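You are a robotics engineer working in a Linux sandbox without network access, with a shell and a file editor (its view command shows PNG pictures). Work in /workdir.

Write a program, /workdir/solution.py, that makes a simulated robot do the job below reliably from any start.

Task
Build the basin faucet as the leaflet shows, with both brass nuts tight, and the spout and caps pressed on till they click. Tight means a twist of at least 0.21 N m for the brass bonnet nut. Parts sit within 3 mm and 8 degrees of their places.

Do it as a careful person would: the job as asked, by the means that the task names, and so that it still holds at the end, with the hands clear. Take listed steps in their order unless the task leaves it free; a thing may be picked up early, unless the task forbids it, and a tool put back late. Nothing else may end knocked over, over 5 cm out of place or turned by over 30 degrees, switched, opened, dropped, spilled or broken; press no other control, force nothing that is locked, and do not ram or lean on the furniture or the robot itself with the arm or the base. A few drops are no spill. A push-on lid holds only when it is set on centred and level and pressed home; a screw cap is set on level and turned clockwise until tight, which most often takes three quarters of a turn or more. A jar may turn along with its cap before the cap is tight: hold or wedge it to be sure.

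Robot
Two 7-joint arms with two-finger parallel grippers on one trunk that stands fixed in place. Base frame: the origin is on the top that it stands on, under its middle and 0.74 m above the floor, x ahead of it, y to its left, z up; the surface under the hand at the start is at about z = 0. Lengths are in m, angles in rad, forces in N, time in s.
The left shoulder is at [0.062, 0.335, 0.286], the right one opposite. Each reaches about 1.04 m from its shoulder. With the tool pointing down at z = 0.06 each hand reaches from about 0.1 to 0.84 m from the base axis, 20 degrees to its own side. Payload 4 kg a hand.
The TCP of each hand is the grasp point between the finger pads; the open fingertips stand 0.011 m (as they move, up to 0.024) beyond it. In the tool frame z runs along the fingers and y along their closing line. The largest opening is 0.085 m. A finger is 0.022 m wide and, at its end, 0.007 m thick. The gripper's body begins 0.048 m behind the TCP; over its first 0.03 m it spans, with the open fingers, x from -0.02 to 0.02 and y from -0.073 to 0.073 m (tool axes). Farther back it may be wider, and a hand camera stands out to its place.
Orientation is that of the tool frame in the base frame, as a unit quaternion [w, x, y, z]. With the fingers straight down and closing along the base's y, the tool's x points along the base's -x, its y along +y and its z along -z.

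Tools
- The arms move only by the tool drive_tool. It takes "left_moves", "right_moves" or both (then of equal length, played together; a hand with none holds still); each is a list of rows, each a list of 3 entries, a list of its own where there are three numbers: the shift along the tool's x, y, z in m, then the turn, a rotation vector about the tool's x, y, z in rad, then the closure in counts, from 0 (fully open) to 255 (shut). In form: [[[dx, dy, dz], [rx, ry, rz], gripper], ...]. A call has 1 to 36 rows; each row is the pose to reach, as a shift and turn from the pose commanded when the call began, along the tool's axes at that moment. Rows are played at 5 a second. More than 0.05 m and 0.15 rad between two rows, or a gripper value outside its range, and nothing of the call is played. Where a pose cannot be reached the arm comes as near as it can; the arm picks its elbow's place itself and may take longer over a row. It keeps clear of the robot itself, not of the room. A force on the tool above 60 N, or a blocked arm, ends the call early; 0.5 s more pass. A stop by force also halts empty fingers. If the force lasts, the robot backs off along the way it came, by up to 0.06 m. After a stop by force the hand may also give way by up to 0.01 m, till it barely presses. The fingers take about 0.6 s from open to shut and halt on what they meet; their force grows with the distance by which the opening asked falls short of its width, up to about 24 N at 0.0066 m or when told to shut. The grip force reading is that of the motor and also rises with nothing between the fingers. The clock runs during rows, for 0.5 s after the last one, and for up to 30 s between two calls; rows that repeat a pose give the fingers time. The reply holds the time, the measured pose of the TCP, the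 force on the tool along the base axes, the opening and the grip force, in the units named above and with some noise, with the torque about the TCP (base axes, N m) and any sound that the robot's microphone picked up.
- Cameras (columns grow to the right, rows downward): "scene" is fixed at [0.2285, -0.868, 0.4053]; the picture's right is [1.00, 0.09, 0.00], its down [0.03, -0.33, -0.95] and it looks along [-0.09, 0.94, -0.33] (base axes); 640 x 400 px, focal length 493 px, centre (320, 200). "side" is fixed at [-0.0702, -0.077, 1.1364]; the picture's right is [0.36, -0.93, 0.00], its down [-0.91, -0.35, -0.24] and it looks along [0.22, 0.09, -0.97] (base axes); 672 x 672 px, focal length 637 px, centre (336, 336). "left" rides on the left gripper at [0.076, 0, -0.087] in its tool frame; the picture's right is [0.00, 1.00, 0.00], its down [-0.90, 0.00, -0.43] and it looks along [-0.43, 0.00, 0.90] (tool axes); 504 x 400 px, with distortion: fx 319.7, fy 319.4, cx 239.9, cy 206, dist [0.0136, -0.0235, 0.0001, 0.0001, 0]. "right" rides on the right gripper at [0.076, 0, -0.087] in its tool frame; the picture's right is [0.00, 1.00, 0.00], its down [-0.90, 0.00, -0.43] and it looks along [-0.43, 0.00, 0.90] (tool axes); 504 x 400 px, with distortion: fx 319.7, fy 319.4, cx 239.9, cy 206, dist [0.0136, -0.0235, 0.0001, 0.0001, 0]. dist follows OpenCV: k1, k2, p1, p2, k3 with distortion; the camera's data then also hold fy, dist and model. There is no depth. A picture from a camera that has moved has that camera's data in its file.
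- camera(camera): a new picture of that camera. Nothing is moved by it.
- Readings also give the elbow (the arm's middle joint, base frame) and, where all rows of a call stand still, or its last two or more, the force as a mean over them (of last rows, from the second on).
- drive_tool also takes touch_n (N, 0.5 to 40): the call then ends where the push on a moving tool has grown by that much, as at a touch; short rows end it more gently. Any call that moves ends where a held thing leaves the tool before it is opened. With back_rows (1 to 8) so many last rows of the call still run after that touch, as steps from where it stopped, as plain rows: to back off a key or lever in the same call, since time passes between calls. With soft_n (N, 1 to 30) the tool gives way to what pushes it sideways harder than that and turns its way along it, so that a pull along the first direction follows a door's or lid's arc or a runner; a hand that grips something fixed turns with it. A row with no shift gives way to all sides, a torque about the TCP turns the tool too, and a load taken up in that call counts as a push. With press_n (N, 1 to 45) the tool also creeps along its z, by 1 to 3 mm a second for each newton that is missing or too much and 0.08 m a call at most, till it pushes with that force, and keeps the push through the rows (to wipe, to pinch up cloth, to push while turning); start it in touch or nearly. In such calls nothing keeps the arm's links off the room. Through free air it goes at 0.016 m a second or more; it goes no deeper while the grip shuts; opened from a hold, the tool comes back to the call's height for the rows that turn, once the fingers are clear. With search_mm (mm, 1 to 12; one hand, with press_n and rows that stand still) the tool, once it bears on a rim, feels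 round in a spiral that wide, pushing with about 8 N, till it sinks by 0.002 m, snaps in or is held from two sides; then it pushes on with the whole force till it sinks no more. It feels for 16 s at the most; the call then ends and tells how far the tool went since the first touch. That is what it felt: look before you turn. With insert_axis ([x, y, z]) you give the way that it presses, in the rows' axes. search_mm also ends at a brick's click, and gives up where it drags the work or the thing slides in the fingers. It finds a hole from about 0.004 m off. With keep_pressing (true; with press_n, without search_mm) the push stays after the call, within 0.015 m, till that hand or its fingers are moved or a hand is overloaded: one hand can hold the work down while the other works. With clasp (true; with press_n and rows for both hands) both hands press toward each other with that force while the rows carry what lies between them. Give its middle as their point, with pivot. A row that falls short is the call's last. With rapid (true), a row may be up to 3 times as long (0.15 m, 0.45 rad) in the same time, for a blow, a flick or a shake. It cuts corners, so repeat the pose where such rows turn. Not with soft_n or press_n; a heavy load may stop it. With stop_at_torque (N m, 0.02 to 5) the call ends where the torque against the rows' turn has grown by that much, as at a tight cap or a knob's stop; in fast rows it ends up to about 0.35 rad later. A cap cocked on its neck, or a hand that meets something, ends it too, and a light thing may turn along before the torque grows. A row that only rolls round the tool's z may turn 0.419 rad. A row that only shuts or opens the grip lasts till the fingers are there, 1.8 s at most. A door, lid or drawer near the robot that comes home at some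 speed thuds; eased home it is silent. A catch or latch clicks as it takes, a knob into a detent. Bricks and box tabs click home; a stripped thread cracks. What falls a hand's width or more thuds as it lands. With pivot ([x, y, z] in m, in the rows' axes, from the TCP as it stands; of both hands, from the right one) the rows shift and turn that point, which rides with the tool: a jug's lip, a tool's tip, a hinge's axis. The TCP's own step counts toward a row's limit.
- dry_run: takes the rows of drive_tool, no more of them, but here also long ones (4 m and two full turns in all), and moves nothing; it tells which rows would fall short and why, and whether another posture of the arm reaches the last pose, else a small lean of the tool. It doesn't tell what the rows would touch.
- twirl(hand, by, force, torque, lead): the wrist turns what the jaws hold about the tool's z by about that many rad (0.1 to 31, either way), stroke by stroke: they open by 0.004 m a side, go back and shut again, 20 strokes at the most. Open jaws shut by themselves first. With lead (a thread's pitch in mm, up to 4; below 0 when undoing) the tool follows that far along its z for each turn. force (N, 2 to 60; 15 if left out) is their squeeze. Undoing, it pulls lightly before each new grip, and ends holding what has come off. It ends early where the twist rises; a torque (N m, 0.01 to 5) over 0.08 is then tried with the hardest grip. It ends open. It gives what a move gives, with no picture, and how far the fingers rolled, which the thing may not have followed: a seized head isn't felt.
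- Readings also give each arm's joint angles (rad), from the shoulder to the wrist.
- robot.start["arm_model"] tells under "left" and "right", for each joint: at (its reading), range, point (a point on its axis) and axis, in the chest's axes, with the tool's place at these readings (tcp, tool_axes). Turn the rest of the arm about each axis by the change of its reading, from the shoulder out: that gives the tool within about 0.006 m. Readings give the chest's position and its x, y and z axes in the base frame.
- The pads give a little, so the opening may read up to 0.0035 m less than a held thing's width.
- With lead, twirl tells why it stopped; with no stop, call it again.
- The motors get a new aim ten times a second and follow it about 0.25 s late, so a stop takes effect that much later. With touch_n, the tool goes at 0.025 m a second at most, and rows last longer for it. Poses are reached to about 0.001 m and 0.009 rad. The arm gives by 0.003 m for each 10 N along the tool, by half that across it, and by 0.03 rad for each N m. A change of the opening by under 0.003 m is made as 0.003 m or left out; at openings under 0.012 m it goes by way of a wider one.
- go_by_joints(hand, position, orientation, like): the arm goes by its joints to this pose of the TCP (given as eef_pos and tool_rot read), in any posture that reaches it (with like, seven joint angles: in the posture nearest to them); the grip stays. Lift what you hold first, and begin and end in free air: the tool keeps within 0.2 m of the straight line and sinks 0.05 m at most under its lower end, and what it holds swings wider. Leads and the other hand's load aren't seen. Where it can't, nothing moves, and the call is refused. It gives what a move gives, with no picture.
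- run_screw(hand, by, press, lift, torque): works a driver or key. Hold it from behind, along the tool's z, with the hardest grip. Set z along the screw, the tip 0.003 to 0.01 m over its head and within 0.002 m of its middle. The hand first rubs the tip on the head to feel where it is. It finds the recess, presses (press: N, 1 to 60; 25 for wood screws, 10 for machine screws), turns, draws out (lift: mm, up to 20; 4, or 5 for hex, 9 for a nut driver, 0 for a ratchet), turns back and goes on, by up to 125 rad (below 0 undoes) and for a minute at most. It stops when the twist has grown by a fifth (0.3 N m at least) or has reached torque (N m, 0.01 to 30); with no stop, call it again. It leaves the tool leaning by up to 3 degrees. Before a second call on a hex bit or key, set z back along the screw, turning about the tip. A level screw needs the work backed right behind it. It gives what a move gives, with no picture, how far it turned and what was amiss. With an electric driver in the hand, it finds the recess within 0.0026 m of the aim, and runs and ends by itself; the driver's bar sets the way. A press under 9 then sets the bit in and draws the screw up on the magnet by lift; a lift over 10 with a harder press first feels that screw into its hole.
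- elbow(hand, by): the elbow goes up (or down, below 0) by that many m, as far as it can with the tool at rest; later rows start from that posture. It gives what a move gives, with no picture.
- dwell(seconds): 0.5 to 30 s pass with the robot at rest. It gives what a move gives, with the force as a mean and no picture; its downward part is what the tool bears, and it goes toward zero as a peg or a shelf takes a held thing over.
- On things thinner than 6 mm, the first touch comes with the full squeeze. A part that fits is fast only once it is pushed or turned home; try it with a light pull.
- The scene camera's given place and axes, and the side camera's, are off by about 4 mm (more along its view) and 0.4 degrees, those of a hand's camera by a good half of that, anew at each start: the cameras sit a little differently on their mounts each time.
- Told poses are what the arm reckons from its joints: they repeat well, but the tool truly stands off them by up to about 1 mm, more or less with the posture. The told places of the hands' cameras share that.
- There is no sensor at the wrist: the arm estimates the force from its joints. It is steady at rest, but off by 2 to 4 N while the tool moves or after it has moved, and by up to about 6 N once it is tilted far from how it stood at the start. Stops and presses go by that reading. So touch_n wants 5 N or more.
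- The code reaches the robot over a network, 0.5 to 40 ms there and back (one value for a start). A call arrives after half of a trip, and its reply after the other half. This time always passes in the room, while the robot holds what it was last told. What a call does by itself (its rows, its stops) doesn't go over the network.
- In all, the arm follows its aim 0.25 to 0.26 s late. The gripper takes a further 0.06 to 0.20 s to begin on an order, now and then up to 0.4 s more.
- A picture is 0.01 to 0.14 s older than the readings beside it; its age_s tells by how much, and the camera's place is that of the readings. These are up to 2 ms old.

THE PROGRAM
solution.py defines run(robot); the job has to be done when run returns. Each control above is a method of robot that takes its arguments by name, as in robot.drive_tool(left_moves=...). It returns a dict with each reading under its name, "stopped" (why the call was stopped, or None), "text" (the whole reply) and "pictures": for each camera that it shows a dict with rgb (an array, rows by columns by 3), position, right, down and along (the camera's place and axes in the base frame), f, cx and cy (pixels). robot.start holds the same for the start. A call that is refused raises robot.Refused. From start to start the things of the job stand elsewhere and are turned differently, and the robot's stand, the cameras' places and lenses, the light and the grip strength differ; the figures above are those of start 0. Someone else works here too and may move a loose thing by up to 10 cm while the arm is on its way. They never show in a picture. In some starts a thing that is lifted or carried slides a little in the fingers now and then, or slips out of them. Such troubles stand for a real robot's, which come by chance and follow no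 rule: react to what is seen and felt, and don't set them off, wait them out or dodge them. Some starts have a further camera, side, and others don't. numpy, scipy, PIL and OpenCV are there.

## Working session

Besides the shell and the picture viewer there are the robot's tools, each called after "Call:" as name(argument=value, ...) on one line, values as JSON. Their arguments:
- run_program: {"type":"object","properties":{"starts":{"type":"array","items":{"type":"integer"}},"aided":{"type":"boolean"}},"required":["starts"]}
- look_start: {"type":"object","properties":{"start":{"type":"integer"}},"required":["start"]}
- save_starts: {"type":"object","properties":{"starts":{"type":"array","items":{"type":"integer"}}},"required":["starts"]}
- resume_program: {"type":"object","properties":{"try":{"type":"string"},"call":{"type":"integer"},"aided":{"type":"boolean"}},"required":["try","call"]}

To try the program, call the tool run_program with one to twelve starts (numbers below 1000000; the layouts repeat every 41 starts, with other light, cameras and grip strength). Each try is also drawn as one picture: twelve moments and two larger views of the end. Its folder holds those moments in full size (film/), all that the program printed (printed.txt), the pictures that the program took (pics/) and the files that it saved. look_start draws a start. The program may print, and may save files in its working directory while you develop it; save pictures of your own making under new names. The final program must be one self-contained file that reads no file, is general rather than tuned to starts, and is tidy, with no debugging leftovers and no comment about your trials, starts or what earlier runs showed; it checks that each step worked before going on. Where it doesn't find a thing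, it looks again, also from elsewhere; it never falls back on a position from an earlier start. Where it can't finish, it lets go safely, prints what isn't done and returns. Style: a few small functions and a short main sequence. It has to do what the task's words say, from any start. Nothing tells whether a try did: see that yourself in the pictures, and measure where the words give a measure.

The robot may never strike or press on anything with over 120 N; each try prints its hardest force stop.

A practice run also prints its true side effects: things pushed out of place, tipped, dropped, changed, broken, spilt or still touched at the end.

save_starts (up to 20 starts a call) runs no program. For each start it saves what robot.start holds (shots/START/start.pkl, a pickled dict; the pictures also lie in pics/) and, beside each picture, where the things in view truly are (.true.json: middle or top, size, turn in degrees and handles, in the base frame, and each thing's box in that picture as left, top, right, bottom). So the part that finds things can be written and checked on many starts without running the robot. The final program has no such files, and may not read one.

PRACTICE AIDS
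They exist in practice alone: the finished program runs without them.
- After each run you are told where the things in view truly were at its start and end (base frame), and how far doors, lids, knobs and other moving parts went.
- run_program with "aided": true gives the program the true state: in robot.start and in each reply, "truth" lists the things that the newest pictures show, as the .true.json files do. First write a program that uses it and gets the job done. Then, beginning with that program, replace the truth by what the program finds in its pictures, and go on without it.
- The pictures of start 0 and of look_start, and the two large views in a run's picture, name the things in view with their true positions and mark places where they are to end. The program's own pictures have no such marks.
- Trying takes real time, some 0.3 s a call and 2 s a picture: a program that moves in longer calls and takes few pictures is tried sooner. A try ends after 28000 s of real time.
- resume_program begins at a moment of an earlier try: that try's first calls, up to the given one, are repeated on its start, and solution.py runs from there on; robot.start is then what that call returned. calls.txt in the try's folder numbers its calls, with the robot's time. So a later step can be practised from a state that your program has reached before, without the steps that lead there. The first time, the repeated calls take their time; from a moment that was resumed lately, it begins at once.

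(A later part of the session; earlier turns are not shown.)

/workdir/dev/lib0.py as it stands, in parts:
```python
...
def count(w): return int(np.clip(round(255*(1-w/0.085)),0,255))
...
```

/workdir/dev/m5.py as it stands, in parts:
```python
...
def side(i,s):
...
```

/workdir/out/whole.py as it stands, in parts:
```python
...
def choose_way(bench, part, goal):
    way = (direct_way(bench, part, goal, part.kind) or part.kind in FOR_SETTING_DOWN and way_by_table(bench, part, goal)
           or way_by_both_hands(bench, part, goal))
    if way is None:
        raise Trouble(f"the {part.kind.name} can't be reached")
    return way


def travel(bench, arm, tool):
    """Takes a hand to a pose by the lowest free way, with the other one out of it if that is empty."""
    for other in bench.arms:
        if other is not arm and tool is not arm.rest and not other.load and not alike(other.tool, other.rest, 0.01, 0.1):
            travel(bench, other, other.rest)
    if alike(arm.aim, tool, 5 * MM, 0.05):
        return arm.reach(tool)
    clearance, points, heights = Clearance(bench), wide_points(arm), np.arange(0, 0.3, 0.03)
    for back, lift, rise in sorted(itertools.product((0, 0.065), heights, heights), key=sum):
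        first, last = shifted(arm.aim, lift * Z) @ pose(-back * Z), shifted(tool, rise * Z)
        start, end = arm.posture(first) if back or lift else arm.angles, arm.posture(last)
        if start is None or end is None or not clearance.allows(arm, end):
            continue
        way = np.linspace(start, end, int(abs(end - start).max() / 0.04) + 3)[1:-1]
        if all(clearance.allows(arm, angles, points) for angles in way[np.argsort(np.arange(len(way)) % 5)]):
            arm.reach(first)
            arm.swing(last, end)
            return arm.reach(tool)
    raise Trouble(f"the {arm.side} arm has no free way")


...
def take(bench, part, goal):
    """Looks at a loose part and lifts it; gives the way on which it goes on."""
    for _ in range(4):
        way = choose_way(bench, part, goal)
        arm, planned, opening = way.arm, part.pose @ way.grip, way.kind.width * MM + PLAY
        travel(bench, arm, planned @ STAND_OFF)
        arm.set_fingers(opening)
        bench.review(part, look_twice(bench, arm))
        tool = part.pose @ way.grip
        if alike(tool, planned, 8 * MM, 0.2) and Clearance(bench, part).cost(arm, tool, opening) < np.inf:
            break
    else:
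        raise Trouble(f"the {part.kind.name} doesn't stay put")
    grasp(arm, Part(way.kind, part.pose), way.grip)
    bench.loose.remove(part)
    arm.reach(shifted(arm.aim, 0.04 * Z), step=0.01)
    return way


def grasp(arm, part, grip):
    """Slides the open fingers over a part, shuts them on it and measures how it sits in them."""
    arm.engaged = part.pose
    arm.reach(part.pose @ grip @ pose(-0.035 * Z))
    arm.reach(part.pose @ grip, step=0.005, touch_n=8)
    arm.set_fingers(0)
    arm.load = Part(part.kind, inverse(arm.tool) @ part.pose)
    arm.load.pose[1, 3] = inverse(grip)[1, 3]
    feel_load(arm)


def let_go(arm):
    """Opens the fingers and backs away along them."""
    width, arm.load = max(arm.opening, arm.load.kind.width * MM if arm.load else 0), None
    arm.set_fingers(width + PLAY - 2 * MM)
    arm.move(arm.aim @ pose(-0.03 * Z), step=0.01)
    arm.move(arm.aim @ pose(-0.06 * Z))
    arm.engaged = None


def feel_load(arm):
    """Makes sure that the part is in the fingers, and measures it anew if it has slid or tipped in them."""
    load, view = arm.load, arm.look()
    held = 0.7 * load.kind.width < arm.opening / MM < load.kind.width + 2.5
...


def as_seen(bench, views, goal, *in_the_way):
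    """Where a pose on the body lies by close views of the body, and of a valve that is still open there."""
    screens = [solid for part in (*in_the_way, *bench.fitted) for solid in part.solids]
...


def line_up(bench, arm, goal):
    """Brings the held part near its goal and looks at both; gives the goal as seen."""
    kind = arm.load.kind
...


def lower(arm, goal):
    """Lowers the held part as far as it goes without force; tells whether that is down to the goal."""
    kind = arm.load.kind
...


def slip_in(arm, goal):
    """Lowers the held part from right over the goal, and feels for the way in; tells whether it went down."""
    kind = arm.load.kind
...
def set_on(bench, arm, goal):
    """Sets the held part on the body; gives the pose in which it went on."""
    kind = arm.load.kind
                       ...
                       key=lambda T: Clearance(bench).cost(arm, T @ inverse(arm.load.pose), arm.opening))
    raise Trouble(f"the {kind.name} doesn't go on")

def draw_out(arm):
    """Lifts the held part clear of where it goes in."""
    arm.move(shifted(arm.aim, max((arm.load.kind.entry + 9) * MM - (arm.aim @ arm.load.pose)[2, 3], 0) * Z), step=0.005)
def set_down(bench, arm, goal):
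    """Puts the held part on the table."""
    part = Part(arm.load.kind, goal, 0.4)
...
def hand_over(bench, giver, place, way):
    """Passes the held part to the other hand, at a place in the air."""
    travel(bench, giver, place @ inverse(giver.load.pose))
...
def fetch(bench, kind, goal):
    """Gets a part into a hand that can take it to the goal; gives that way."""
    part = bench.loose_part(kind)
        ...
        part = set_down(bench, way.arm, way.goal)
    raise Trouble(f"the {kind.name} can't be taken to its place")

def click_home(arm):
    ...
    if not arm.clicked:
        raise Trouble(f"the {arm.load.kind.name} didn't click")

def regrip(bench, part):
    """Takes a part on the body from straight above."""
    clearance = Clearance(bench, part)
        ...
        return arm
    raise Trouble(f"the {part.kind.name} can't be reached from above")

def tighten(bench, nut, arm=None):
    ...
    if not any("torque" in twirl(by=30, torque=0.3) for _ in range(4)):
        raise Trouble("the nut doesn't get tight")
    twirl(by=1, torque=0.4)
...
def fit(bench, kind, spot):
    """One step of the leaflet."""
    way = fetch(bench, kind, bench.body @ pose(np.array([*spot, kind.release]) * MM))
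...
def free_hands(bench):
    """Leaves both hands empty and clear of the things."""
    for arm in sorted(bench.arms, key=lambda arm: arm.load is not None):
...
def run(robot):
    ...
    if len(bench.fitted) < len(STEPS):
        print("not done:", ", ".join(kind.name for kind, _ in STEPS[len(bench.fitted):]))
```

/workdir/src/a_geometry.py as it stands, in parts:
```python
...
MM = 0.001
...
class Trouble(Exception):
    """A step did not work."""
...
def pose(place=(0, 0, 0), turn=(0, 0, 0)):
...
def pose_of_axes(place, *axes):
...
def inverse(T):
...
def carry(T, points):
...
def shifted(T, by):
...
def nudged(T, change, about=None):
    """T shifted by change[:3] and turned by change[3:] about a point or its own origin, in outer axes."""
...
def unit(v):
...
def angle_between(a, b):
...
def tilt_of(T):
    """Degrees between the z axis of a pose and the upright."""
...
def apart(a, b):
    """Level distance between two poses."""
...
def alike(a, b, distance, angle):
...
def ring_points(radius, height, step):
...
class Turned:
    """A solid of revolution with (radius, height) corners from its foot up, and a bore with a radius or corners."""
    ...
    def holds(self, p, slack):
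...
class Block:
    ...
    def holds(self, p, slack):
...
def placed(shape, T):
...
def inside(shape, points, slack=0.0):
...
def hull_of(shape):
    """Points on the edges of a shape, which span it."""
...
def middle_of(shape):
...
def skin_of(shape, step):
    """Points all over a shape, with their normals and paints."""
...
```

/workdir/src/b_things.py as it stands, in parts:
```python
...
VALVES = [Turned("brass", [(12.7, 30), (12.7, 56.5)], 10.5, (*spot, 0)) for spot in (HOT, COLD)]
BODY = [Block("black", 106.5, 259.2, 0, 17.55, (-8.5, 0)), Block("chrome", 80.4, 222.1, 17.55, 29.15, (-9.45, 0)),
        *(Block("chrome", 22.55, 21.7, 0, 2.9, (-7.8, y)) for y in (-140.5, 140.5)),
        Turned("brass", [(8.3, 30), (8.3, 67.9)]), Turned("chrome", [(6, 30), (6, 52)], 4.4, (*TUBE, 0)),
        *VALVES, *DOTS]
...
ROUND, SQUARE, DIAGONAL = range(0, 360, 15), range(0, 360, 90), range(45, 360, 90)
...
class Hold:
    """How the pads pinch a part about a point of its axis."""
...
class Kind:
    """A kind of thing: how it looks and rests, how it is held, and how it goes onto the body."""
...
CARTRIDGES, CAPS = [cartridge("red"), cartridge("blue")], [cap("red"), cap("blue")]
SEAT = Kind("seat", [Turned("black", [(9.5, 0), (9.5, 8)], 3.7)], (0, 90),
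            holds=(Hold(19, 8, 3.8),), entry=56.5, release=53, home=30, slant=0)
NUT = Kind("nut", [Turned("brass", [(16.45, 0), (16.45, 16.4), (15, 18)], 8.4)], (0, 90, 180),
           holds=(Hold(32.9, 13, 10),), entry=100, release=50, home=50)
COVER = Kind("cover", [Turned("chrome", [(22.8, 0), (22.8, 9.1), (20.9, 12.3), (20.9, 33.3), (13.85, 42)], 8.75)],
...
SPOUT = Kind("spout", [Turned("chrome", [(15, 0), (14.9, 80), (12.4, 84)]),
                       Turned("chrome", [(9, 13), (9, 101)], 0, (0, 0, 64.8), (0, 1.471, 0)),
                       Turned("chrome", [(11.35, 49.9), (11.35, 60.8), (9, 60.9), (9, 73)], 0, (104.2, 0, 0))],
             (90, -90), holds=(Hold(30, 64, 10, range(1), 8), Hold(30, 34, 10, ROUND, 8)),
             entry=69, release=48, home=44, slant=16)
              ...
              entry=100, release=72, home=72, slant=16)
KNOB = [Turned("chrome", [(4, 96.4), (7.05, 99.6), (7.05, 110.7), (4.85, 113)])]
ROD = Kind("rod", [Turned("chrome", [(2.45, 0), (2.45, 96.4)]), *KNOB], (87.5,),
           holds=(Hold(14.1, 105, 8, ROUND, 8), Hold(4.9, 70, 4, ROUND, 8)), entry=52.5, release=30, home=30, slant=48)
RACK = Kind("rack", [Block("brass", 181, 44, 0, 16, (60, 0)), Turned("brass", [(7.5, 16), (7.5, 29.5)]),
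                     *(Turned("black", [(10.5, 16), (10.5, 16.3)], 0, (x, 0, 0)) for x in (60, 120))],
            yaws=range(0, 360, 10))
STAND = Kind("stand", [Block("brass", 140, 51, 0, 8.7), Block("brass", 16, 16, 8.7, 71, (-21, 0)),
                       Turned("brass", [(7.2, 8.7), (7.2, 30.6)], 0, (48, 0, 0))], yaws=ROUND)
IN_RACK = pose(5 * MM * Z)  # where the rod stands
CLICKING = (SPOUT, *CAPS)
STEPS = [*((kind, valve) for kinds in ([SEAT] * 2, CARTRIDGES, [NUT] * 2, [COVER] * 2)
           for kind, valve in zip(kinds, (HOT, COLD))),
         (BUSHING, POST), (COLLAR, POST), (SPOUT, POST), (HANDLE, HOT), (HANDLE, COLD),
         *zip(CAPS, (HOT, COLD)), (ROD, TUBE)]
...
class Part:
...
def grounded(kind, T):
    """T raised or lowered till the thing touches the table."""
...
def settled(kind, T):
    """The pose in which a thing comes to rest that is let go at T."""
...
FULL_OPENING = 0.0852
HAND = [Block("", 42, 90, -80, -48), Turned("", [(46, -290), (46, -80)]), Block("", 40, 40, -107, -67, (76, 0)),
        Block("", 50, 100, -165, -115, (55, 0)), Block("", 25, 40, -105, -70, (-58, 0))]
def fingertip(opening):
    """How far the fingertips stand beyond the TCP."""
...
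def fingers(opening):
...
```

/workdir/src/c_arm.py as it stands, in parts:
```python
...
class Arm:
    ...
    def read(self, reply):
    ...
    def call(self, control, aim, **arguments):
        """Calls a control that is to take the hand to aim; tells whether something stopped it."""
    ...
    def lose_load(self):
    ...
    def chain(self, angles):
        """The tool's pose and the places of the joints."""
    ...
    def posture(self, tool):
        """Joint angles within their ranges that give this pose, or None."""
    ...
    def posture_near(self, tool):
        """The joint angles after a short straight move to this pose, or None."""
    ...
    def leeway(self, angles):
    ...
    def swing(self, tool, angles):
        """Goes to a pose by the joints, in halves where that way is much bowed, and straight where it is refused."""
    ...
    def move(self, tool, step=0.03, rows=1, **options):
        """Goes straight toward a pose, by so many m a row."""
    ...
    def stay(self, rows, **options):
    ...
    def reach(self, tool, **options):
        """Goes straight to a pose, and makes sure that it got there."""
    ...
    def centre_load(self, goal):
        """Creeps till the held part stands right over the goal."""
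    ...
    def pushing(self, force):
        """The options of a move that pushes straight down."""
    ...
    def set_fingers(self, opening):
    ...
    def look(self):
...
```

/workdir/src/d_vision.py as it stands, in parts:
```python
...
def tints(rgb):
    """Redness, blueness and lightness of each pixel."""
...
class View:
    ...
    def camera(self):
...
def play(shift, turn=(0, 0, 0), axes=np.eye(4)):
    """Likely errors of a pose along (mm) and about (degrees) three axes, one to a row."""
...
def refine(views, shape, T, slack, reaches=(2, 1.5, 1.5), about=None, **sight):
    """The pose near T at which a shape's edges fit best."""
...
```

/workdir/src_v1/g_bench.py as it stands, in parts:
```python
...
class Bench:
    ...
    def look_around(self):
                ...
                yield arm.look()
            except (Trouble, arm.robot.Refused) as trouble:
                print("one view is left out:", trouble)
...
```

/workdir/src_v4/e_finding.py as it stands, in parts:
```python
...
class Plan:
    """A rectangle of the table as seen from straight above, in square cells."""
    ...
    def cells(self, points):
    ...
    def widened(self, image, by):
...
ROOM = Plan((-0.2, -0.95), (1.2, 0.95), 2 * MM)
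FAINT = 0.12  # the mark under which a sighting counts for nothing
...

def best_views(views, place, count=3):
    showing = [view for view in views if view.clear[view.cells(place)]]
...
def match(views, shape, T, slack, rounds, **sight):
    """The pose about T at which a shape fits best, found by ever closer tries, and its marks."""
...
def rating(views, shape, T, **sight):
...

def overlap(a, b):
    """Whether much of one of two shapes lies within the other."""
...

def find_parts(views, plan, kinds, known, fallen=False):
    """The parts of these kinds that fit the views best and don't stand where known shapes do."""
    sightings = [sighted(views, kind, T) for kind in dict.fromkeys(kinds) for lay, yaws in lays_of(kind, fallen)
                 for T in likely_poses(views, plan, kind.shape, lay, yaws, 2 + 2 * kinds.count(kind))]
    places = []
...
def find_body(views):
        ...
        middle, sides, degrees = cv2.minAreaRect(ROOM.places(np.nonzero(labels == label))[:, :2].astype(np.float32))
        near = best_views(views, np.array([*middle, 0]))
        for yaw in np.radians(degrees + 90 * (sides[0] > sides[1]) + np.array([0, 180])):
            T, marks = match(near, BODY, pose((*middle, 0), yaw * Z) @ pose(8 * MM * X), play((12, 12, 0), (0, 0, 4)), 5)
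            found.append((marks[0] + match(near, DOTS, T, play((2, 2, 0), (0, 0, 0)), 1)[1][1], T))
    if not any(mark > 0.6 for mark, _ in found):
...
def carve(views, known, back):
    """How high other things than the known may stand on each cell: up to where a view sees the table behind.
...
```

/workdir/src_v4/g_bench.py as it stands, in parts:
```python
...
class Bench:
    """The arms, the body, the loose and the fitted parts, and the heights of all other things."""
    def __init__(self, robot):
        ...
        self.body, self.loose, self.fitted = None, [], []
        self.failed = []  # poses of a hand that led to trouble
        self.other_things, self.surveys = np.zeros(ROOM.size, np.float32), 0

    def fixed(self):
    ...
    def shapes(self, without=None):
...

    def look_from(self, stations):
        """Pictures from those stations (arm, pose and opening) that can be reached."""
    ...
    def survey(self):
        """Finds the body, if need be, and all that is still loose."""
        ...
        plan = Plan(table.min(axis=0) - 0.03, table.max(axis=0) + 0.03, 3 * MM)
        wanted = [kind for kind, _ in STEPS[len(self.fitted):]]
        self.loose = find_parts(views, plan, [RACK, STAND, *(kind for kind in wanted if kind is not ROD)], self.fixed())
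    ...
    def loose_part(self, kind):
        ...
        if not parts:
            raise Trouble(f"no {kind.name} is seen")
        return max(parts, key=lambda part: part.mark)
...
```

```bash
cd /workdir && python - <<'E'
p='/workdir/src/b_things.py'; s=open(p).read()
def rep(a,b):
    global s
    assert a in s,a
    s=s.replace(a,b)
rep('holds=(Hold(19, 8, 3.8),), entry=56.5, release=53, home=30','holds=(Hold(19, 8, 4.2),), entry=56.9, release=53.4, home=30')
rep('KNOB = [Turned("chrome", [(4, 96.4), (7.05, 99.6), (7.05, 110.7), (4.85, 113)])]','KNOB = Kind("knob", [Turned("chrome", [(4, 96.4), (7.05, 99.6), (7.05, 110.7), (4.85, 113)])])')
rep('*KNOB], (87.5,)','*KNOB.shape], (87.5,)')
open(p,'w').write(s)

p='/workdir/src/e_finding.py'; s=open(p).read()
a=s.index('def best_views'); b=s.index('def overlap')
s=s[:a]+'''def best_views(views, points):
    showing = [view for view in views if view.clear[view.cells(points)].mean() > 0.4]
    return sorted(showing, key=lambda view: np.linalg.norm(view.camera[:3, 3] - points.mean(axis=0)))[:3]


def lays_of(kind, disturbed):
    """How a kind of thing may rest, with its middle over the origin, and the yaws to try for each."""
    for tilt in kind.tilts if disturbed or kind is SPOUT else kind.tilts[:1]:
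        T = pose(turn=np.radians(tilt) * X)
        yield (grounded(kind, shifted(T, -middle_of(placed(kind.shape, T)))),
               np.radians(ROUND if tilt % 180 else kind.yaws))


def sighted(views, kind, T, close=False):
    """The part that a thing of this kind near T turns out to be in the views, with its mark."""
    shape, middle = kind.shape, middle_of(placed(kind.shape, T))
    views = best_views(views, hull_of(placed(shape, T)))
    lying, propped = abs(T[2, 2]) < 0.7, int(kind is SPOUT)  # the spout may lean on something
    turns = np.array([8 * propped, 8 * propped, 7 * (lying or len(kind.yaws) > 1)])
    T = match(views, shape, T, play((4, 4, 5 * propped), turns), 5 if turns.any() else 3, middle)[0]
    T = refine(views, shape, T, play((1, 1, propped or close and len(views) > 1), turns / 6), about=middle)
    if kind in CARTRIDGES and not lying:
        spun = [T @ pose(turn=spin * Z) for spin in np.radians(range(-42, 43, 6))]
        T = max(spun, key=lambda T: rating(views, shape, T)[0])
    edges, paints, around = rating(views, shape, T)
    return Part(kind, T, (edges + 0.3) * paints * around ** 2)


def standing_rod(views, hole, close=False):
    """The rod as it leans against the rim of a hole, by where its knob is seen."""
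    knob = sighted(views, KNOB, hole, close)
    aside = (knob.pose - hole)[:3, 3] * (1, 1, 0)
    lean = max(np.linalg.norm(aside) - 0.9 * MM, 0) / (82 * MM) * np.cross(Z, unit(aside))
    return Part(ROD, nudged(knob.pose, np.array([0, 0, 0, *lean]), middle_of(knob.solids)), knob.mark)


'''+s[b:]
rep('''def find_parts(views, plan, kinds, known, fallen=False):
    """The parts of these kinds that fit the views best and don't stand where known shapes do."""
    sightings = [sighted(views, kind, T) for kind in dict.fromkeys(kinds) for lay, yaws in lays_of(kind, fallen)
''','''def find_parts(views, plan, kinds, known, disturbed):
    """The parts of these kinds that fit the views best, where no known shapes are; the disturbed may lie any way."""
    sightings = [sighted(views, kind, T) for kind in dict.fromkeys(kinds)
                 for lay, yaws in lays_of(kind, kind in disturbed)
''')
rep("near = best_views(views, np.array([*middle, 0]))","near = best_views(views, np.array([[*middle, 0]]))")
rep("play((2, 2, 0), (0, 0, 0))","play((2, 2, 0))")
open(p,'w').write(s)
E
cat > src/f_planning.py <<'E'


# ---------------------------------------------------------------- planning moves

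STAND_OFF = pose(-0.09 * Z)  # from a grip to where the hand's camera looks at it
LIFT = 0.04  # of a part off the table
OVER_TABLE = 1.2 * MM  # where the fingertips stay
HAND_POINTS = next(skin_of(HAND, 10 * MM))
LINK_RING = 0.045 * np.vstack([np.eye(3), -np.eye(3)])


@functools.cache
def finger_points(opening):
    points, normals, _ = skin_of(fingers(opening), 3 * MM)
    return points[normals[:, 2] > -0.5]


def wide_points(arm):
    """Points on an arm's fingers and on what they hold, in the tool frame."""
    load = [next(skin_of(arm.load.solids, 6 * MM))] if arm.load else []
    return np.vstack([finger_points(round(arm.opening, 3))[::5], *load])


def relief(shapes):
    """The heights of some shapes over the cells of the room."""
    heights = np.zeros(ROOM.size, np.float32)
    for hull in sorted((hull_of([solid]) for shape in shapes for solid in shape), key=lambda hull: hull[:, 2].max()):
        cv2.fillConvexPoly(heights, cv2.convexHull(np.column_stack(ROOM.cells(hull)[::-1])), hull[:, 2].max())
    return heights


class Clearance:
    """What the arms have to keep clear of."""

    def __init__(self, bench, without=None):
        self.near = np.maximum(bench.other_things, relief(bench.shapes(without)))
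        self.far = ROOM.widened(self.near, 12 * MM)
        self.columns, self.failed = [solid for arm in bench.arms for solid in arm.column], bench.failed

    @staticmethod
    def under(heights, points, margin):
        return np.count_nonzero(points[:, 2] < heights[ROOM.cells(points)] + margin)

    def allows(self, arm, angles, more=np.empty((0, 3))):
        """Whether the hand, the arm and more points of the tool frame stay well clear in a posture."""
        tool, joints = arm.chain(angles)
        links = (np.linspace(joints[3], joints[5], 9)[:, None] + LINK_RING).reshape(-1, 3)
        points = carry(tool, np.vstack([HAND_POINTS, more]))
        return not self.under(self.far, np.vstack([points, links]), 8 * MM) and not inside(self.columns, points).any()

    def cost(self, arm, tool, opening, lift=LIFT):
        """How awkward a pose of the hand is; infinite where it or the ways out of it aren't free."""
        points = carry(tool, finger_points(opening))
        if self.under(self.near, points, -MM):
            return np.inf
        postures = [arm.posture(T) for T in (tool, tool @ STAND_OFF, shifted(tool, lift * Z))]
        if any(angles is None or not self.allows(arm, angles) for angles in postures):
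            return np.inf
        strain = max(max(0.35 - arm.leeway(q), 0.7 - abs(q[3]), 0.25 - abs(q[5]), 0) for q in postures)
        crowding = self.under(self.far, points, 0.8 * MM) / 400
        failures = sum(alike(tool, T, 0.02, 0.5) for T in self.failed)
        journey = abs(postures[0] - arm.angles).sum()
        return 1.5 * angle_between(tool[:3, 2], -Z) + strain + crowding + failures / 2 + journey / 100

    def fitting(self, arm, kind, T, slant, lift=0.1):
        """The free grips at a slant for fitting a part that is at T, after their costs."""
        level = [grip for grip in fitting_grips(kind, slant) if abs((T @ grip)[2, 1]) < 0.14 and (T @ grip)[2, 2] < 0]
        return [(self.cost(arm, T @ grip, kind.holds[0].wide_open, lift), grip) for grip in level]

    def picks(self, arms, part):
        """All the ways to lift a part off the table (arm, hold and grip), after their costs."""
        return [(self.cost(arm, part.pose @ grip, hold.wide_open), arm, hold, grip)
                for hold, lean in itertools.product(part.kind.holds, slants(48))
                for grip in grips_of(part.kind, hold, part.pose, lean, OVER_TABLE) for arm in arms]


def grips_of(kind, hold, T, lean, floor):
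    """Poses of the tool, in the frame of a part at T, that pinch it with level pads and lean by so many degrees.

    Where the pads would reach below the floor, the pinched point moves toward their lower corner.
    """
    point, lean, width = carry(T, hold.height * MM * Z), np.radians(lean), hold.width * MM
    share = min((point[2] - floor) / MM / (11 * abs(np.sin(lean)) + hold.depth * np.cos(lean)), 1)
    tips = np.array([11 * (1 - share) * np.sign(lean), 0, share * hold.depth]) * MM
    coming = np.vstack([finger_points(hold.wide_open), HAND_POINTS])
    for spin in np.radians(hold.spins):
        across = (T @ pose(turn=spin * Z))[:3, 1]
        if abs(across[2]) < 0.14:
            down = unit(across[2] * across - Z)
            grip = (inverse(T) @ pose_of_axes(point, np.cross(across, down), across, down)
                    @ pose(turn=lean * Y) @ pose(tips - fingertip(width) * Z))
            if not (inside(kind.shape, carry(grip, coming), 1.5 * MM).any()
                    or inside(kind.shape, carry(grip, finger_points(width)), -MM).any()):
                yield grip


@functools.cache
def fitting_grips(kind, slant):
    hold = kind.holds[0]
    return list(grips_of(kind, hold, np.eye(4), slant, (hold.height - hold.depth) * MM))


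def slants(most):
    return sorted(range(-most, most + 1, 8), key=abs)


def cheapest(options, count=1):
    """The cheapest of some options that begin with their costs, leaving out the impossible."""
    return sorted((option for option in options if option[0] < np.inf), key=lambda option: option[0])[:count]


@dataclass
class Way:
    """How a part is taken, and where that takes it."""
    arm: Arm
    hold: Hold
    grip: np.ndarray
    goal: np.ndarray
    final: bool = True
    taker: "Way" = None  # how the other hand takes it over there


def direct_way(bench, part, goal):
    """The best way to take a part to the goal in one grip, or None."""
    clearance, kind, least, best = Clearance(bench, part), part.kind, np.inf, None
    for slant, arm in itertools.product(slants(kind.slant), bench.arms):
        if 1.5 * abs(np.radians(slant)) < least:
            for cost, grip in cheapest(clearance.fitting(arm, kind, part.pose, slant, LIFT)):
                for more, end in cheapest(clearance.fitting(arm, kind, goal, slant)):
                    if cost + more < least:
                        least, best = cost + more, Way(arm, kind.holds[0], grip, goal @ end @ inverse(grip))
    return best


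def way_by_table(bench, part, goal, tilt, stops):
    """A way to set a part down at that tilt, at a free place from which it gets to the goal; or None."""
    if stops and tilt in part.kind.tilts:
        clearance = Clearance(bench, part)
        places = free_places(clearance)
        for _, arm, hold, grip in cheapest(clearance.picks(bench.arms, part), 500):
            for _, T in cheapest(landings(clearance, arm, part.kind, hold, grip, places, tilt, 11), 3):
                if choose_way(bench, Part(part.kind, settled(part.kind, T)), goal, stops - 1):
                    return Way(arm, hold, grip, T, False)


def free_places(clearance):
    """Places on the bare table between the arms, the roomiest first."""
    room = cv2.distanceTransform(np.uint8(clearance.near == 0), cv2.DIST_L2, 5) * ROOM.cell
    places = np.array(list(itertools.product(np.arange(0.2, 0.62, 0.02), np.arange(-0.3, 0.31, 0.02), [0])))
    worth = np.minimum(room[ROOM.cells(places)], 0.07) - 0.1 * np.linalg.norm(places - 0.38 * X, axis=1)
    kept = []
    for place in places[np.argsort(-worth)[:120]]:
        if all(np.linalg.norm(place - other) > 0.07 for other in kept):
            kept.append(place)
    return kept[:6]


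def landings(clearance, arm, kind, hold, grip, places, tilt, tolerance):
    """Poses, after their costs, in which a held part can be let go on the table within some degrees of a tilt."""
    for lean in np.radians(slants(56)):
        T = grounded(kind, pose(turn=(np.pi + lean) * Y) @ inverse(grip))
        drop = max(OVER_TABLE - carry(T @ grip, finger_points(hold.width * MM))[:, 2].min(), 0)
        T, askew = shifted(T, drop * Z - middle_of(placed(kind.shape, T)) * (1, 1, 0)), abs(tilt_of(T) - abs(tilt))
        if askew < tolerance and drop < 6 * MM:
            points = hull_of(placed(kind.shape, T))
            for (rank, place), yaw in itertools.product(enumerate(places), np.radians(ROUND[::2])):
                there = pose(place, yaw * Z)
                if not clearance.far[ROOM.cells(carry(there, points))].any():
                    cost = clearance.cost(arm, there @ T @ grip, hold.wide_open)
                    yield cost + askew / 20 + drop / (5 * MM) + rank / 20, there @ T


def way_by_both_hands(bench, part, goal):
    """A way to lift a part with one hand and to pass it to the other, which can take it to the goal; or None."""
    clearance, kind, options = Clearance(bench, part), part.kind, []
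    coming = np.vstack([finger_points(kind.holds[0].wide_open), HAND_POINTS])
    for giver, taker in itertools.permutations(bench.arms):
        picks = cheapest(clearance.picks([giver], part), 40)
        puts = [put for slant in slants(kind.slant) for put in cheapest(clearance.fitting(taker, kind, goal, slant))]
        for (cost, _, hold, pick), (more, put) in itertools.product(picks, puts):
            if not inside(placed(HAND + fingers(hold.wide_open), pick), carry(put, coming), 3 * MM).any():
                options.append((cost + more, giver, hold, pick, Way(taker, kind.holds[0], put, goal)))
    for _, giver, hold, pick, way in cheapest(options, 12):
        for _, place in cheapest(meeting_places(clearance, giver, pick, way.arm, way.grip)):
            return Way(giver, hold, pick, place, False, way)


def meeting_places(clearance, giver, pick, taker, put):
    """Poses in the air, after their costs, where both hands can hold a part, each coming from its own side."""
    across = unit(put[:3, 2] - pick[:3, 2]) * giver.mirror[1]
    up = -unit(put[:3, 2] + pick[:3, 2] - 1e-3 * (put[:3, 0] + pick[:3, 0]))
    part = inverse(pose_of_axes(0 * Z, np.cross(across, up), across, up))
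    for x, z, pitch, yaw in itertools.product((0.36, 0.46), (0.25, 0.33), (0, -0.4, -0.8), (0, -0.4, 0.4)):
        place = pose((x, 0, z), yaw * Z) @ pose(turn=pitch * Y) @ part
        costs = [clearance.cost(arm, place @ grip, FULL_OPENING, 0.1) for arm, grip in ((giver, pick), (taker, put))]
        yield sum(costs) + abs(yaw), place


def choose_way(bench, part, goal, stops=2):
    """The simplest way for a part toward the goal, with so many stops on the table at most; or None."""
    way = (direct_way(bench, part, goal) or way_by_table(bench, part, goal, 0, stops)
           or way_by_both_hands(bench, part, goal))
    for tilt in filter(None, part.kind.tilts):
        way = way or way_by_table(bench, part, goal, tilt, stops)
    return way


def travel(bench, arm, tool):
    """Takes a hand to a pose by the lowest free way, with the other one out of it if that is empty."""
    for other in bench.arms:
        if other is not arm and tool is not arm.rest and not other.load:
            if not alike(other.tool, other.rest, 0.02, 0.1):
                travel(bench, other, other.rest)
    if alike(arm.aim, tool, 5 * MM, 0.05):
        return arm.reach(tool)
    clearance, points, heights = Clearance(bench), wide_points(arm), np.arange(0, 0.3, 0.03)
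    for back, lift, rise in sorted(itertools.product((0, 0.065), heights, heights), key=sum):
        first, last = shifted(arm.aim, lift * Z) @ pose(-back * Z), shifted(tool, rise * Z)
        start, end = arm.posture_near(first) if back or lift else arm.angles, arm.posture(last)
        if start is None or end is None or not clearance.allows(arm, end):
            continue
        way = np.linspace(start, end, int(abs(end - start).max() / 0.04) + 3)[1:-1]
        if all(clearance.allows(arm, angles, points) for angles in way[np.argsort(np.arange(len(way)) % 5)]):
            arm.reach(first)
            arm.swing(last, end)
            return tool is arm.rest and not rise or arm.reach(tool)
    raise Trouble(f"the {arm.side} arm has no free way")


def look_twice(bench, arm):
    """Views with the wrist turned aside, where it is free to turn, and then from where the hand is."""
    here, clearance, points, views = arm.aim, Clearance(bench), wide_points(arm), []
    for turn in np.radians([90, -90, 55, -55]):
        sweep = arm.angles + np.outer(np.linspace(0.1, 1, 8) * turn, np.eye(7)[6] * arm.signs)
        if not views and arm.leeway(sweep) > 0.04 and all(clearance.allows(arm, angles, points) for angles in sweep):
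            arm.reach(here @ pose(turn=turn * Z))
            views.append(arm.look())
    arm.reach(here)
    return [*views, arm.look()]
E
python - <<'E'
p='/workdir/src/f_planning.py'; s=open(p).read()
s=s.replace("return tool is arm.rest and not rise or arm.reach(tool)","return arm.reach(tool)")
open(p,'w').write(s)
p='/workdir/src/g_bench.py'; s=open(p).read()
def rep(a,b):
    global s
    assert a in s,a
    s=s.replace(a,b)
rep('''        self.failed = []  # poses of a hand that led to trouble
''','''        self.failed = []  # poses of a hand that led to trouble
        self.grasped = []  # the kind, for each grasp at a loose part
''')
rep('''    def look_from(''','''    def disturbed(self):
        """The kinds of which a part was handled and isn't fitted."""
        fitted = [part.kind for part in self.fitted]
        return [kind for kind in self.grasped if self.grasped.count(kind) > fitted.count(kind)]

    def loose_parts(self, kind):
        """The loose parts of a kind, the best seen first."""
        return sorted((part for part in self.loose if part.kind is kind), key=lambda part: -part.mark)

    def look_from(''')
a=s.index("        wanted = [kind for kind, _ in STEPS[len(self.fitted):]]")
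s=s[:a]+'''        self.loose = self.identify(views, plan)
        self.other_things = carve(views, self.shapes(), -self.body[:3, 0])

    def identify(self, views, plan):
        """The parts that are still wanted and their holders: as they were laid out, or else lying any way."""
        wanted = [kind for kind, _ in STEPS[len(self.fitted):] if kind is not ROD]
        found = find_parts(views, plan, [RACK, STAND, *wanted], self.fixed(), self.disturbed())
        rods = [standing_rod(views, part.pose @ IN_RACK) for part in found if part.kind is RACK]
        for part in found:
            if part.kind in wanted:
                wanted.remove(part.kind)
        if ROD in self.disturbed() or not rods:
            wanted.append(ROD)
        found += find_parts(views, plan, wanted, self.fixed() + [part.solids for part in found], wanted)
        return found + rods

    def review(self, part, views):
        """Measures a loose part in close views, and seeks it there if it was moved or may lie otherwise."""
        if part.kind is ROD and tilt_of(part.pose) < 45:
            rack, = self.loose_parts(RACK)
            self.review(rack, views)
            seen = standing_rod(views, rack.pose @ IN_RACK, True)
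        else:
            seen = sighted(views, part.kind, part.pose, True)
            if seen.mark < max(FAINT, part.mark / 2) or part.kind in self.disturbed():
                plan = Plan(part.pose[:3, 3] - 0.2, part.pose[:3, 3] + 0.2, 2 * MM)
                for found in find_parts(views, plan, [part.kind], self.shapes(part), [part.kind]):
                    seen = found if found.mark > 1.1 * seen.mark else seen
        if seen.mark < max(FAINT, part.mark / 3):
            raise Trouble(f"the {part.kind.name} is no longer where it was")
        part.pose = seen.pose
'''
open(p,'w').write(s)
E
cat > src/h_job.py <<'E'


# ---------------------------------------------------------------- handling parts

def take(bench, part, goal):
    """Looks at a loose part and lifts it; gives the way on which it goes on."""
    for _ in range(4):
        way = choose_way(bench, part, goal)
        if way is None:
            raise Trouble(f"the {part.kind.name} can't be reached")
        arm, planned = way.arm, part.pose @ way.grip
        travel(bench, arm, planned @ STAND_OFF)
        arm.set_fingers(way.hold.wide_open)
        bench.review(part, look_twice(bench, arm))
        tool = part.pose @ way.grip
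        if alike(tool, planned, 8 * MM, 0.2) and Clearance(bench, part).cost(arm, tool, way.hold.wide_open) < np.inf:
            bench.grasped.append(part.kind)
            grasp(arm, part, way.hold, way.grip)
            bench.loose.remove(part)
            arm.reach(shifted(arm.aim, LIFT * Z), step=0.01)
            return way
    raise Trouble(f"the {part.kind.name} doesn't stay put")


def grasp(arm, part, hold, grip):
    """Slides the open fingers over a part, shuts them on it and measures how it sits in them."""
    arm.hold = hold
    arm.reach(part.pose @ grip @ pose(-0.035 * Z))
    arm.reach(part.pose @ grip, step=0.005, touch_n=8)
    arm.set_fingers((hold.width - hold.squeeze) * MM)
    arm.load = Part(part.kind, inverse(arm.tool) @ part.pose)
    arm.load.pose[:3, 3] -= carry(arm.load.pose, hold.height * MM * Z) * Y  # the pads centre it
    feel_load(arm)


def let_go(arm):
    """Opens the fingers and backs away along them."""
    arm.load = None
    arm.set_fingers(max(arm.opening, arm.hold.wide_open - 2 * MM))
    arm.move(arm.aim @ pose(-0.03 * Z), step=0.01)
    arm.move(arm.aim @ pose(-0.06 * Z))
    arm.hold = None


def feel_load(arm):
    """Makes sure that the part is in the fingers, and measures it anew if it has slid or tipped in them."""
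    view, kind, T = arm.look(), arm.load.kind, arm.tool @ arm.load.pose
    if arm.opening / MM > arm.hold.width + 2.5:
        arm.lose_load()
    if kind is not SEAT:  # rubber is squashed out of shape
        pinch = carry(T, arm.hold.height * MM * Z)
        slack = play((0.1, 0.1, 0), (0.3, 0.5 if kind is ROD else 3, 0), view.tool)
        slack[2, :3] = 2.5 * MM * (Z - view.tool[2, 1] * view.tool[:3, 1])  # down along the pads
        slack[5, 3:] = np.radians(4 if kind is SPOUT else 0.5) * T[:3, 2]
        found = match([view], kind.shape, T, slack, 4, pinch, held=True)[0]
        found = refine([view], kind.shape, found, slack / 2, about=pinch, held=True)
        before, after = (rating([view], kind.shape, there, held=True) for there in (T, found))
        if after[0] < 0.1 or after[1] < 0.15:
            arm.lose_load()
        if (after - before).sum() > 0.06:
            arm.load.pose = inverse(view.tool) @ found
    return view


def set_down(bench, arm, goal):
    """Puts the held part on the table."""
    part = Part(arm.load.kind, settled(arm.load.kind, goal), 0.4)
    travel(bench, arm, shifted(goal, 0.025 * Z) @ inverse(arm.load.pose))
    feel_load(arm)
    arm.move(shifted(goal, 0.01 * Z) @ inverse(arm.load.pose), step=0.005, touch_n=8)
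    arm.move(shifted(goal, -0.5 * MM * Z) @ inverse(arm.load.pose), step=0.002, touch_n=5)
    let_go(arm)
    bench.loose.append(part)
    return part


def hand_over(bench, giver, place, way):
    """Passes the held part to the other hand, at a place in the air."""
    travel(bench, giver, place @ inverse(giver.load.pose))
    near = feel_load(giver)
    part = Part(giver.load.kind, giver.tool @ giver.load.pose)
    travel(bench, way.arm, part.pose @ way.grip @ STAND_OFF)
    way.arm.set_fingers(way.hold.wide_open)
    views, screens = [near, way.arm.look()], placed(HAND + fingers(giver.opening), giver.tool)
    slack, pinch = play((1.5,) * 3, (2,) * 3), carry(part.pose, giver.hold.height * MM * Z)
    part.pose = match(views, part.kind.shape, part.pose, slack, 3, pinch, screens=screens)[0]
    part.pose = refine(views, part.kind.shape, part.pose, slack / 2, about=pinch, screens=screens)
    grasp(way.arm, part, way.hold, way.grip)
    let_go(giver)
    travel(bench, giver, giver.rest)


def fetch(bench, kind, goal):
    """Gets a part into a hand that can take it to the goal; gives that way."""
    parts = bench.loose_parts(kind)
    if not parts:
        raise Trouble(f"no {kind.name} is seen")
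    part = next((part for part in parts[:-1] if choose_way(bench, part, goal)), parts[-1])
    for _ in range(5):
        way = take(bench, part, goal)
        if way.final:
            return way
        if way.taker:
            hand_over(bench, way.arm, way.goal, way.taker)
            return way.taker
        part = set_down(bench, way.arm, way.goal)
    raise Trouble(f"the {kind.name} can't be taken to its place")


def put_away(bench, arm):
    """Puts the held part on a free place, as nearly at rest as it can be."""
    draw_out(arm)
    feel_load(arm)
    clearance, kind, grip = Clearance(bench), arm.load.kind, inverse(arm.load.pose)
    for _, goal in cheapest(landings(clearance, arm, kind, arm.hold, grip, free_places(clearance), kind.tilts[0], 180)):
        set_down(bench, arm, goal)


def free_hands(bench):
    """Leaves both hands empty and clear of the things."""
    for arm in sorted(bench.arms, key=lambda arm: arm.load is not None):
        bench.failed.append(arm.tool)
        for step in (lambda: arm.load and put_away(bench, arm), lambda: arm.hold and let_go(arm)):
            with contextlib.suppress(Trouble, arm.robot.Refused):
                step()


# ---------------------------------------------------------------- building

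def as_seen(bench, views, goal, *in_the_way):
    """Where a pose on the body lies by close views of the body, and of a valve that is still open there."""
    screens = [solid for part in (*in_the_way, *bench.fitted) for solid in part.solids]
    body = refine(views, BODY, bench.body, play((1.5, 1.5, 0.7), (0.1, 0.1, 0.3)), (4, 3, 2, 1.5, 1.5), screens=screens)
    if len(bench.fitted) < 4 and len(views) > 1:
        body = refine(views, [VALVES[len(bench.fitted) % 2]], body, play((0.5, 0.5, 0.5)), screens=screens)
    return body @ inverse(bench.body) @ goal


def line_up(bench, arm, goal):
    """Brings the held part near its goal and looks at both; gives the goal as seen."""
    kind = arm.load.kind
    rise = (kind.entry - kind.release) * MM
    travel(bench, arm, shifted(goal, (rise + 0.045) * Z) @ inverse(arm.load.pose))
    views = look_twice(bench, arm)
    seen = as_seen(bench, views, goal, Part(kind, arm.tool @ arm.load.pose))
    arm.reach(shifted(seen, (rise + 7 * MM) * Z) @ inverse(arm.load.pose), step=0.01)
    feel_load(arm)
    return seen


def lower(arm, goal):
    """Lowers the held part as far as it goes without force; tells whether that is down to the goal."""
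    kind = arm.load.kind
    step, slack = (1, 0.85) if kind is SEAT else (3, 6 if kind in CAPS else 2)
    arm.move(shifted(arm.aim, (goal - arm.aim @ arm.load.pose)[2, 3] * Z), step=step * MM, touch_n=6)
    return (arm.tool @ arm.load.pose - goal)[2, 3] < slack * MM


def slip_in(arm, goal):
    """Lowers the held part from right over the goal, and feels for the way in; tells whether it went down."""
    kind = arm.load.kind
    pecks = {SEAT: 5, ROD: 20}.get(kind, 1)  # these would tip in the fingers if they were rubbed on the rim
    for peck in range(pecks):
        there = shifted(goal, carry(pose(turn=2.4 * peck * Z), 0.8 * MM * np.sqrt(peck + (peck > 0)) * X))
        arm.move(shifted(there, (kind.entry - kind.release + 1.5) * MM * Z) @ inverse(arm.load.pose), step=0.003)
        arm.centre_load(there)
        if lower(arm, goal):
            return True
    if pecks == 1:
        arm.stay(1, search_mm=3, **arm.pushing(9))
        return lower(arm, goal)


def draw_out(arm):
    """Lifts the held part clear of where it goes in."""
    rise = (arm.load.kind.entry + 9) * MM - (arm.aim @ arm.load.pose)[2, 3]
    arm.move(shifted(arm.aim, max(rise, 0) * Z), step=0.005)


def set_on(bench, arm, goal):
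    """Sets the held part on the body; gives the pose in which it went on."""
    kind = arm.load.kind
    for _ in range(4):
        if slip_in(arm, line_up(bench, arm, goal)):
            return goal
        draw_out(arm)
        if kind in CARTRIDGES:  # its lugs may lie across the notches
            goal = min((goal @ pose(turn=turn * Z) for turn in (-np.pi / 2, np.pi / 2)),
                       key=lambda T: Clearance(bench).cost(arm, T @ inverse(arm.load.pose), arm.opening, 0.1))
    raise Trouble(f"the {kind.name} doesn't go on")


def regrip(bench, part):
    """Takes a part on the body from straight above."""
    clearance, hold = Clearance(bench), part.kind.holds[0]
    for _, arm, grip in cheapest((cost, arm, grip) for arm in bench.arms
                                 for cost, grip in clearance.fitting(arm, part.kind, part.pose, 0)):
        travel(bench, arm, part.pose @ grip @ STAND_OFF)
        arm.set_fingers(hold.wide_open)
        grasp(arm, Part(part.kind, as_seen(bench, look_twice(bench, arm), part.pose, part)), hold, grip)
        return arm
    raise Trouble(f"the {part.kind.name} can't be reached from above")


def screw_tight(arm):
    """Screws the held nut down till the twist has risen well over what is asked."""
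    arm.load, start = None, arm.aim
    for _ in range(4):
        arm.call(arm.robot.twirl, start, hand=arm.side, by=30, torque=0.3, force=20, lead=1.5)
        if "torque" in arm.stopped:
            return arm.call(arm.robot.twirl, start, hand=arm.side, by=1, torque=0.4, force=20, lead=1.5)
    raise Trouble("the nut doesn't get tight")


def click_home(arm):
    for force in (10, 15, 20, 25):
        if not arm.clicked:
            arm.stay(6, **arm.pushing(force))
    if not arm.clicked:
        raise Trouble(f"the {arm.load.kind.name} didn't click")


def fasten(arm, part):
    """Screws or presses the held part home, and lets it go."""
    try:
        screw_tight(arm) if part.kind is NUT else click_home(arm)
        part.pose[2, 3], part.fast = part.kind.home * MM, True
    finally:
        let_go(arm)


def shows(bench, view, part):
    """Whether a view shows a part in its place."""
    if part.kind is SEAT:  # it darkens the inside of its valve, which is else brassy
        mouth, plate = (np.vstack([ring_points(r * MM, z * MM, MM)[0] for r in radii])
                        for radii, z in (((2, 4, 6, 8), 26.5), ((24,), 0)))
        tint = tints(view.rgb) - view.arm.table_tint
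        red, blue, light = tint[view.cells(carry(part.pose, mouth))].T
        dark = light < np.median(tint[view.cells(carry(part.pose, plate))][:, 2]) - 0.6
        return (dark & (red - blue < 0.16)).mean() > 0.32
    screens = placed(BODY, bench.body) + [solid for other in bench.fitted for solid in other.solids]
    marks = match([view], part.kind.shape, part.pose, play((0.7, 0.7, 0.5), (0, 0, 1)), 2, screens=screens)[1]
    return marks[0] * marks[1] > 0.1


def check(bench, arm, part):
    """Makes sure that a part sits in its place, by a look from where the hand is or else from around."""
    if part.kind is ROD:
        return
    views = itertools.chain([arm.look()], bench.look_from(bench.around(arm, part.pose[:3, 3] + 0.01 * Z)))
    if not any(shows(bench, view, part) for view in views):
        raise Trouble(f"the {part.kind.name} isn't in its place")


def set_straight(bench, arm, part):
    """Looks at the spout or the rod in its place, and takes it again to set it right while it is askew."""
    for _ in range(3):
        views = look_twice(bench, arm)
        home = as_seen(bench, views, part.pose)
        if part.kind is ROD:
            seen = standing_rod(views, home, True).pose
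        else:
            seen = match(views, SPOUT.shape, home, play((0.5, 0.5, 0.5), (0, 0, 6)), 4)[0]
        if alike(seen, home, 1, np.radians(3)):
            return
        arm = regrip(bench, Part(part.kind, part.pose @ inverse(home) @ seen))
        arm.move(shifted(home, 0.5 * MM * Z) @ inverse(arm.load.pose), rows=5)
        let_go(arm)


def fit(bench, kind, spot):
    """One step of the leaflet."""
    way = fetch(bench, kind, bench.body @ pose(np.array([*spot, kind.release]) * MM))
    arm, part = way.arm, Part(kind, way.goal, fast=kind is not NUT and kind not in CLICKING)
    arm.clicked = False
    try:
        part.pose = set_on(bench, arm, way.goal)
    except Slipped:
        if apart(arm.tool, way.goal) > 0.04:  # else it may have fallen into its place
            raise
    if arm.load and (kind in CLICKING or kind is NUT and tilt_of(arm.tool) > 177):
        bench.fitted.append(part)
        fasten(arm, part)
    else:
        let_go(arm)
        part.pose[2, 3] = (kind.home if part.fast else kind.release) * MM
        check(bench, arm, part)
        bench.fitted.append(part)
    if kind in (SPOUT, ROD):
        set_straight(bench, arm, part)


def run(robot):
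    bench, troubles = Bench(robot), 0
    while len(bench.fitted) < len(STEPS) and troubles < 6:
        try:
            bench.survey()
            for kind, spot in STEPS[len(bench.fitted):]:
                for part in bench.fitted:
                    if not part.fast:
                        fasten(regrip(bench, part), part)
                fit(bench, kind, spot)
                troubles = 0
        except (Trouble, robot.Refused) as trouble:
            print("trouble:", trouble)
            troubles += 1
            free_hands(bench)
    for arm in bench.arms:
        with contextlib.suppress(Trouble, robot.Refused):
            travel(bench, arm, arm.rest)
    left = [part.kind for part in bench.fitted if not part.fast] + [kind for kind, _ in STEPS[len(bench.fitted):]]
    if left:
        print("not done:", ", ".join(kind.name for kind in left))
E
sed -i 's/entry=100, release=50, home=50)/entry=100, release=50, home=46)/' src/b_things.py; tools/build.sh
```

```text
1545 solution.py
```

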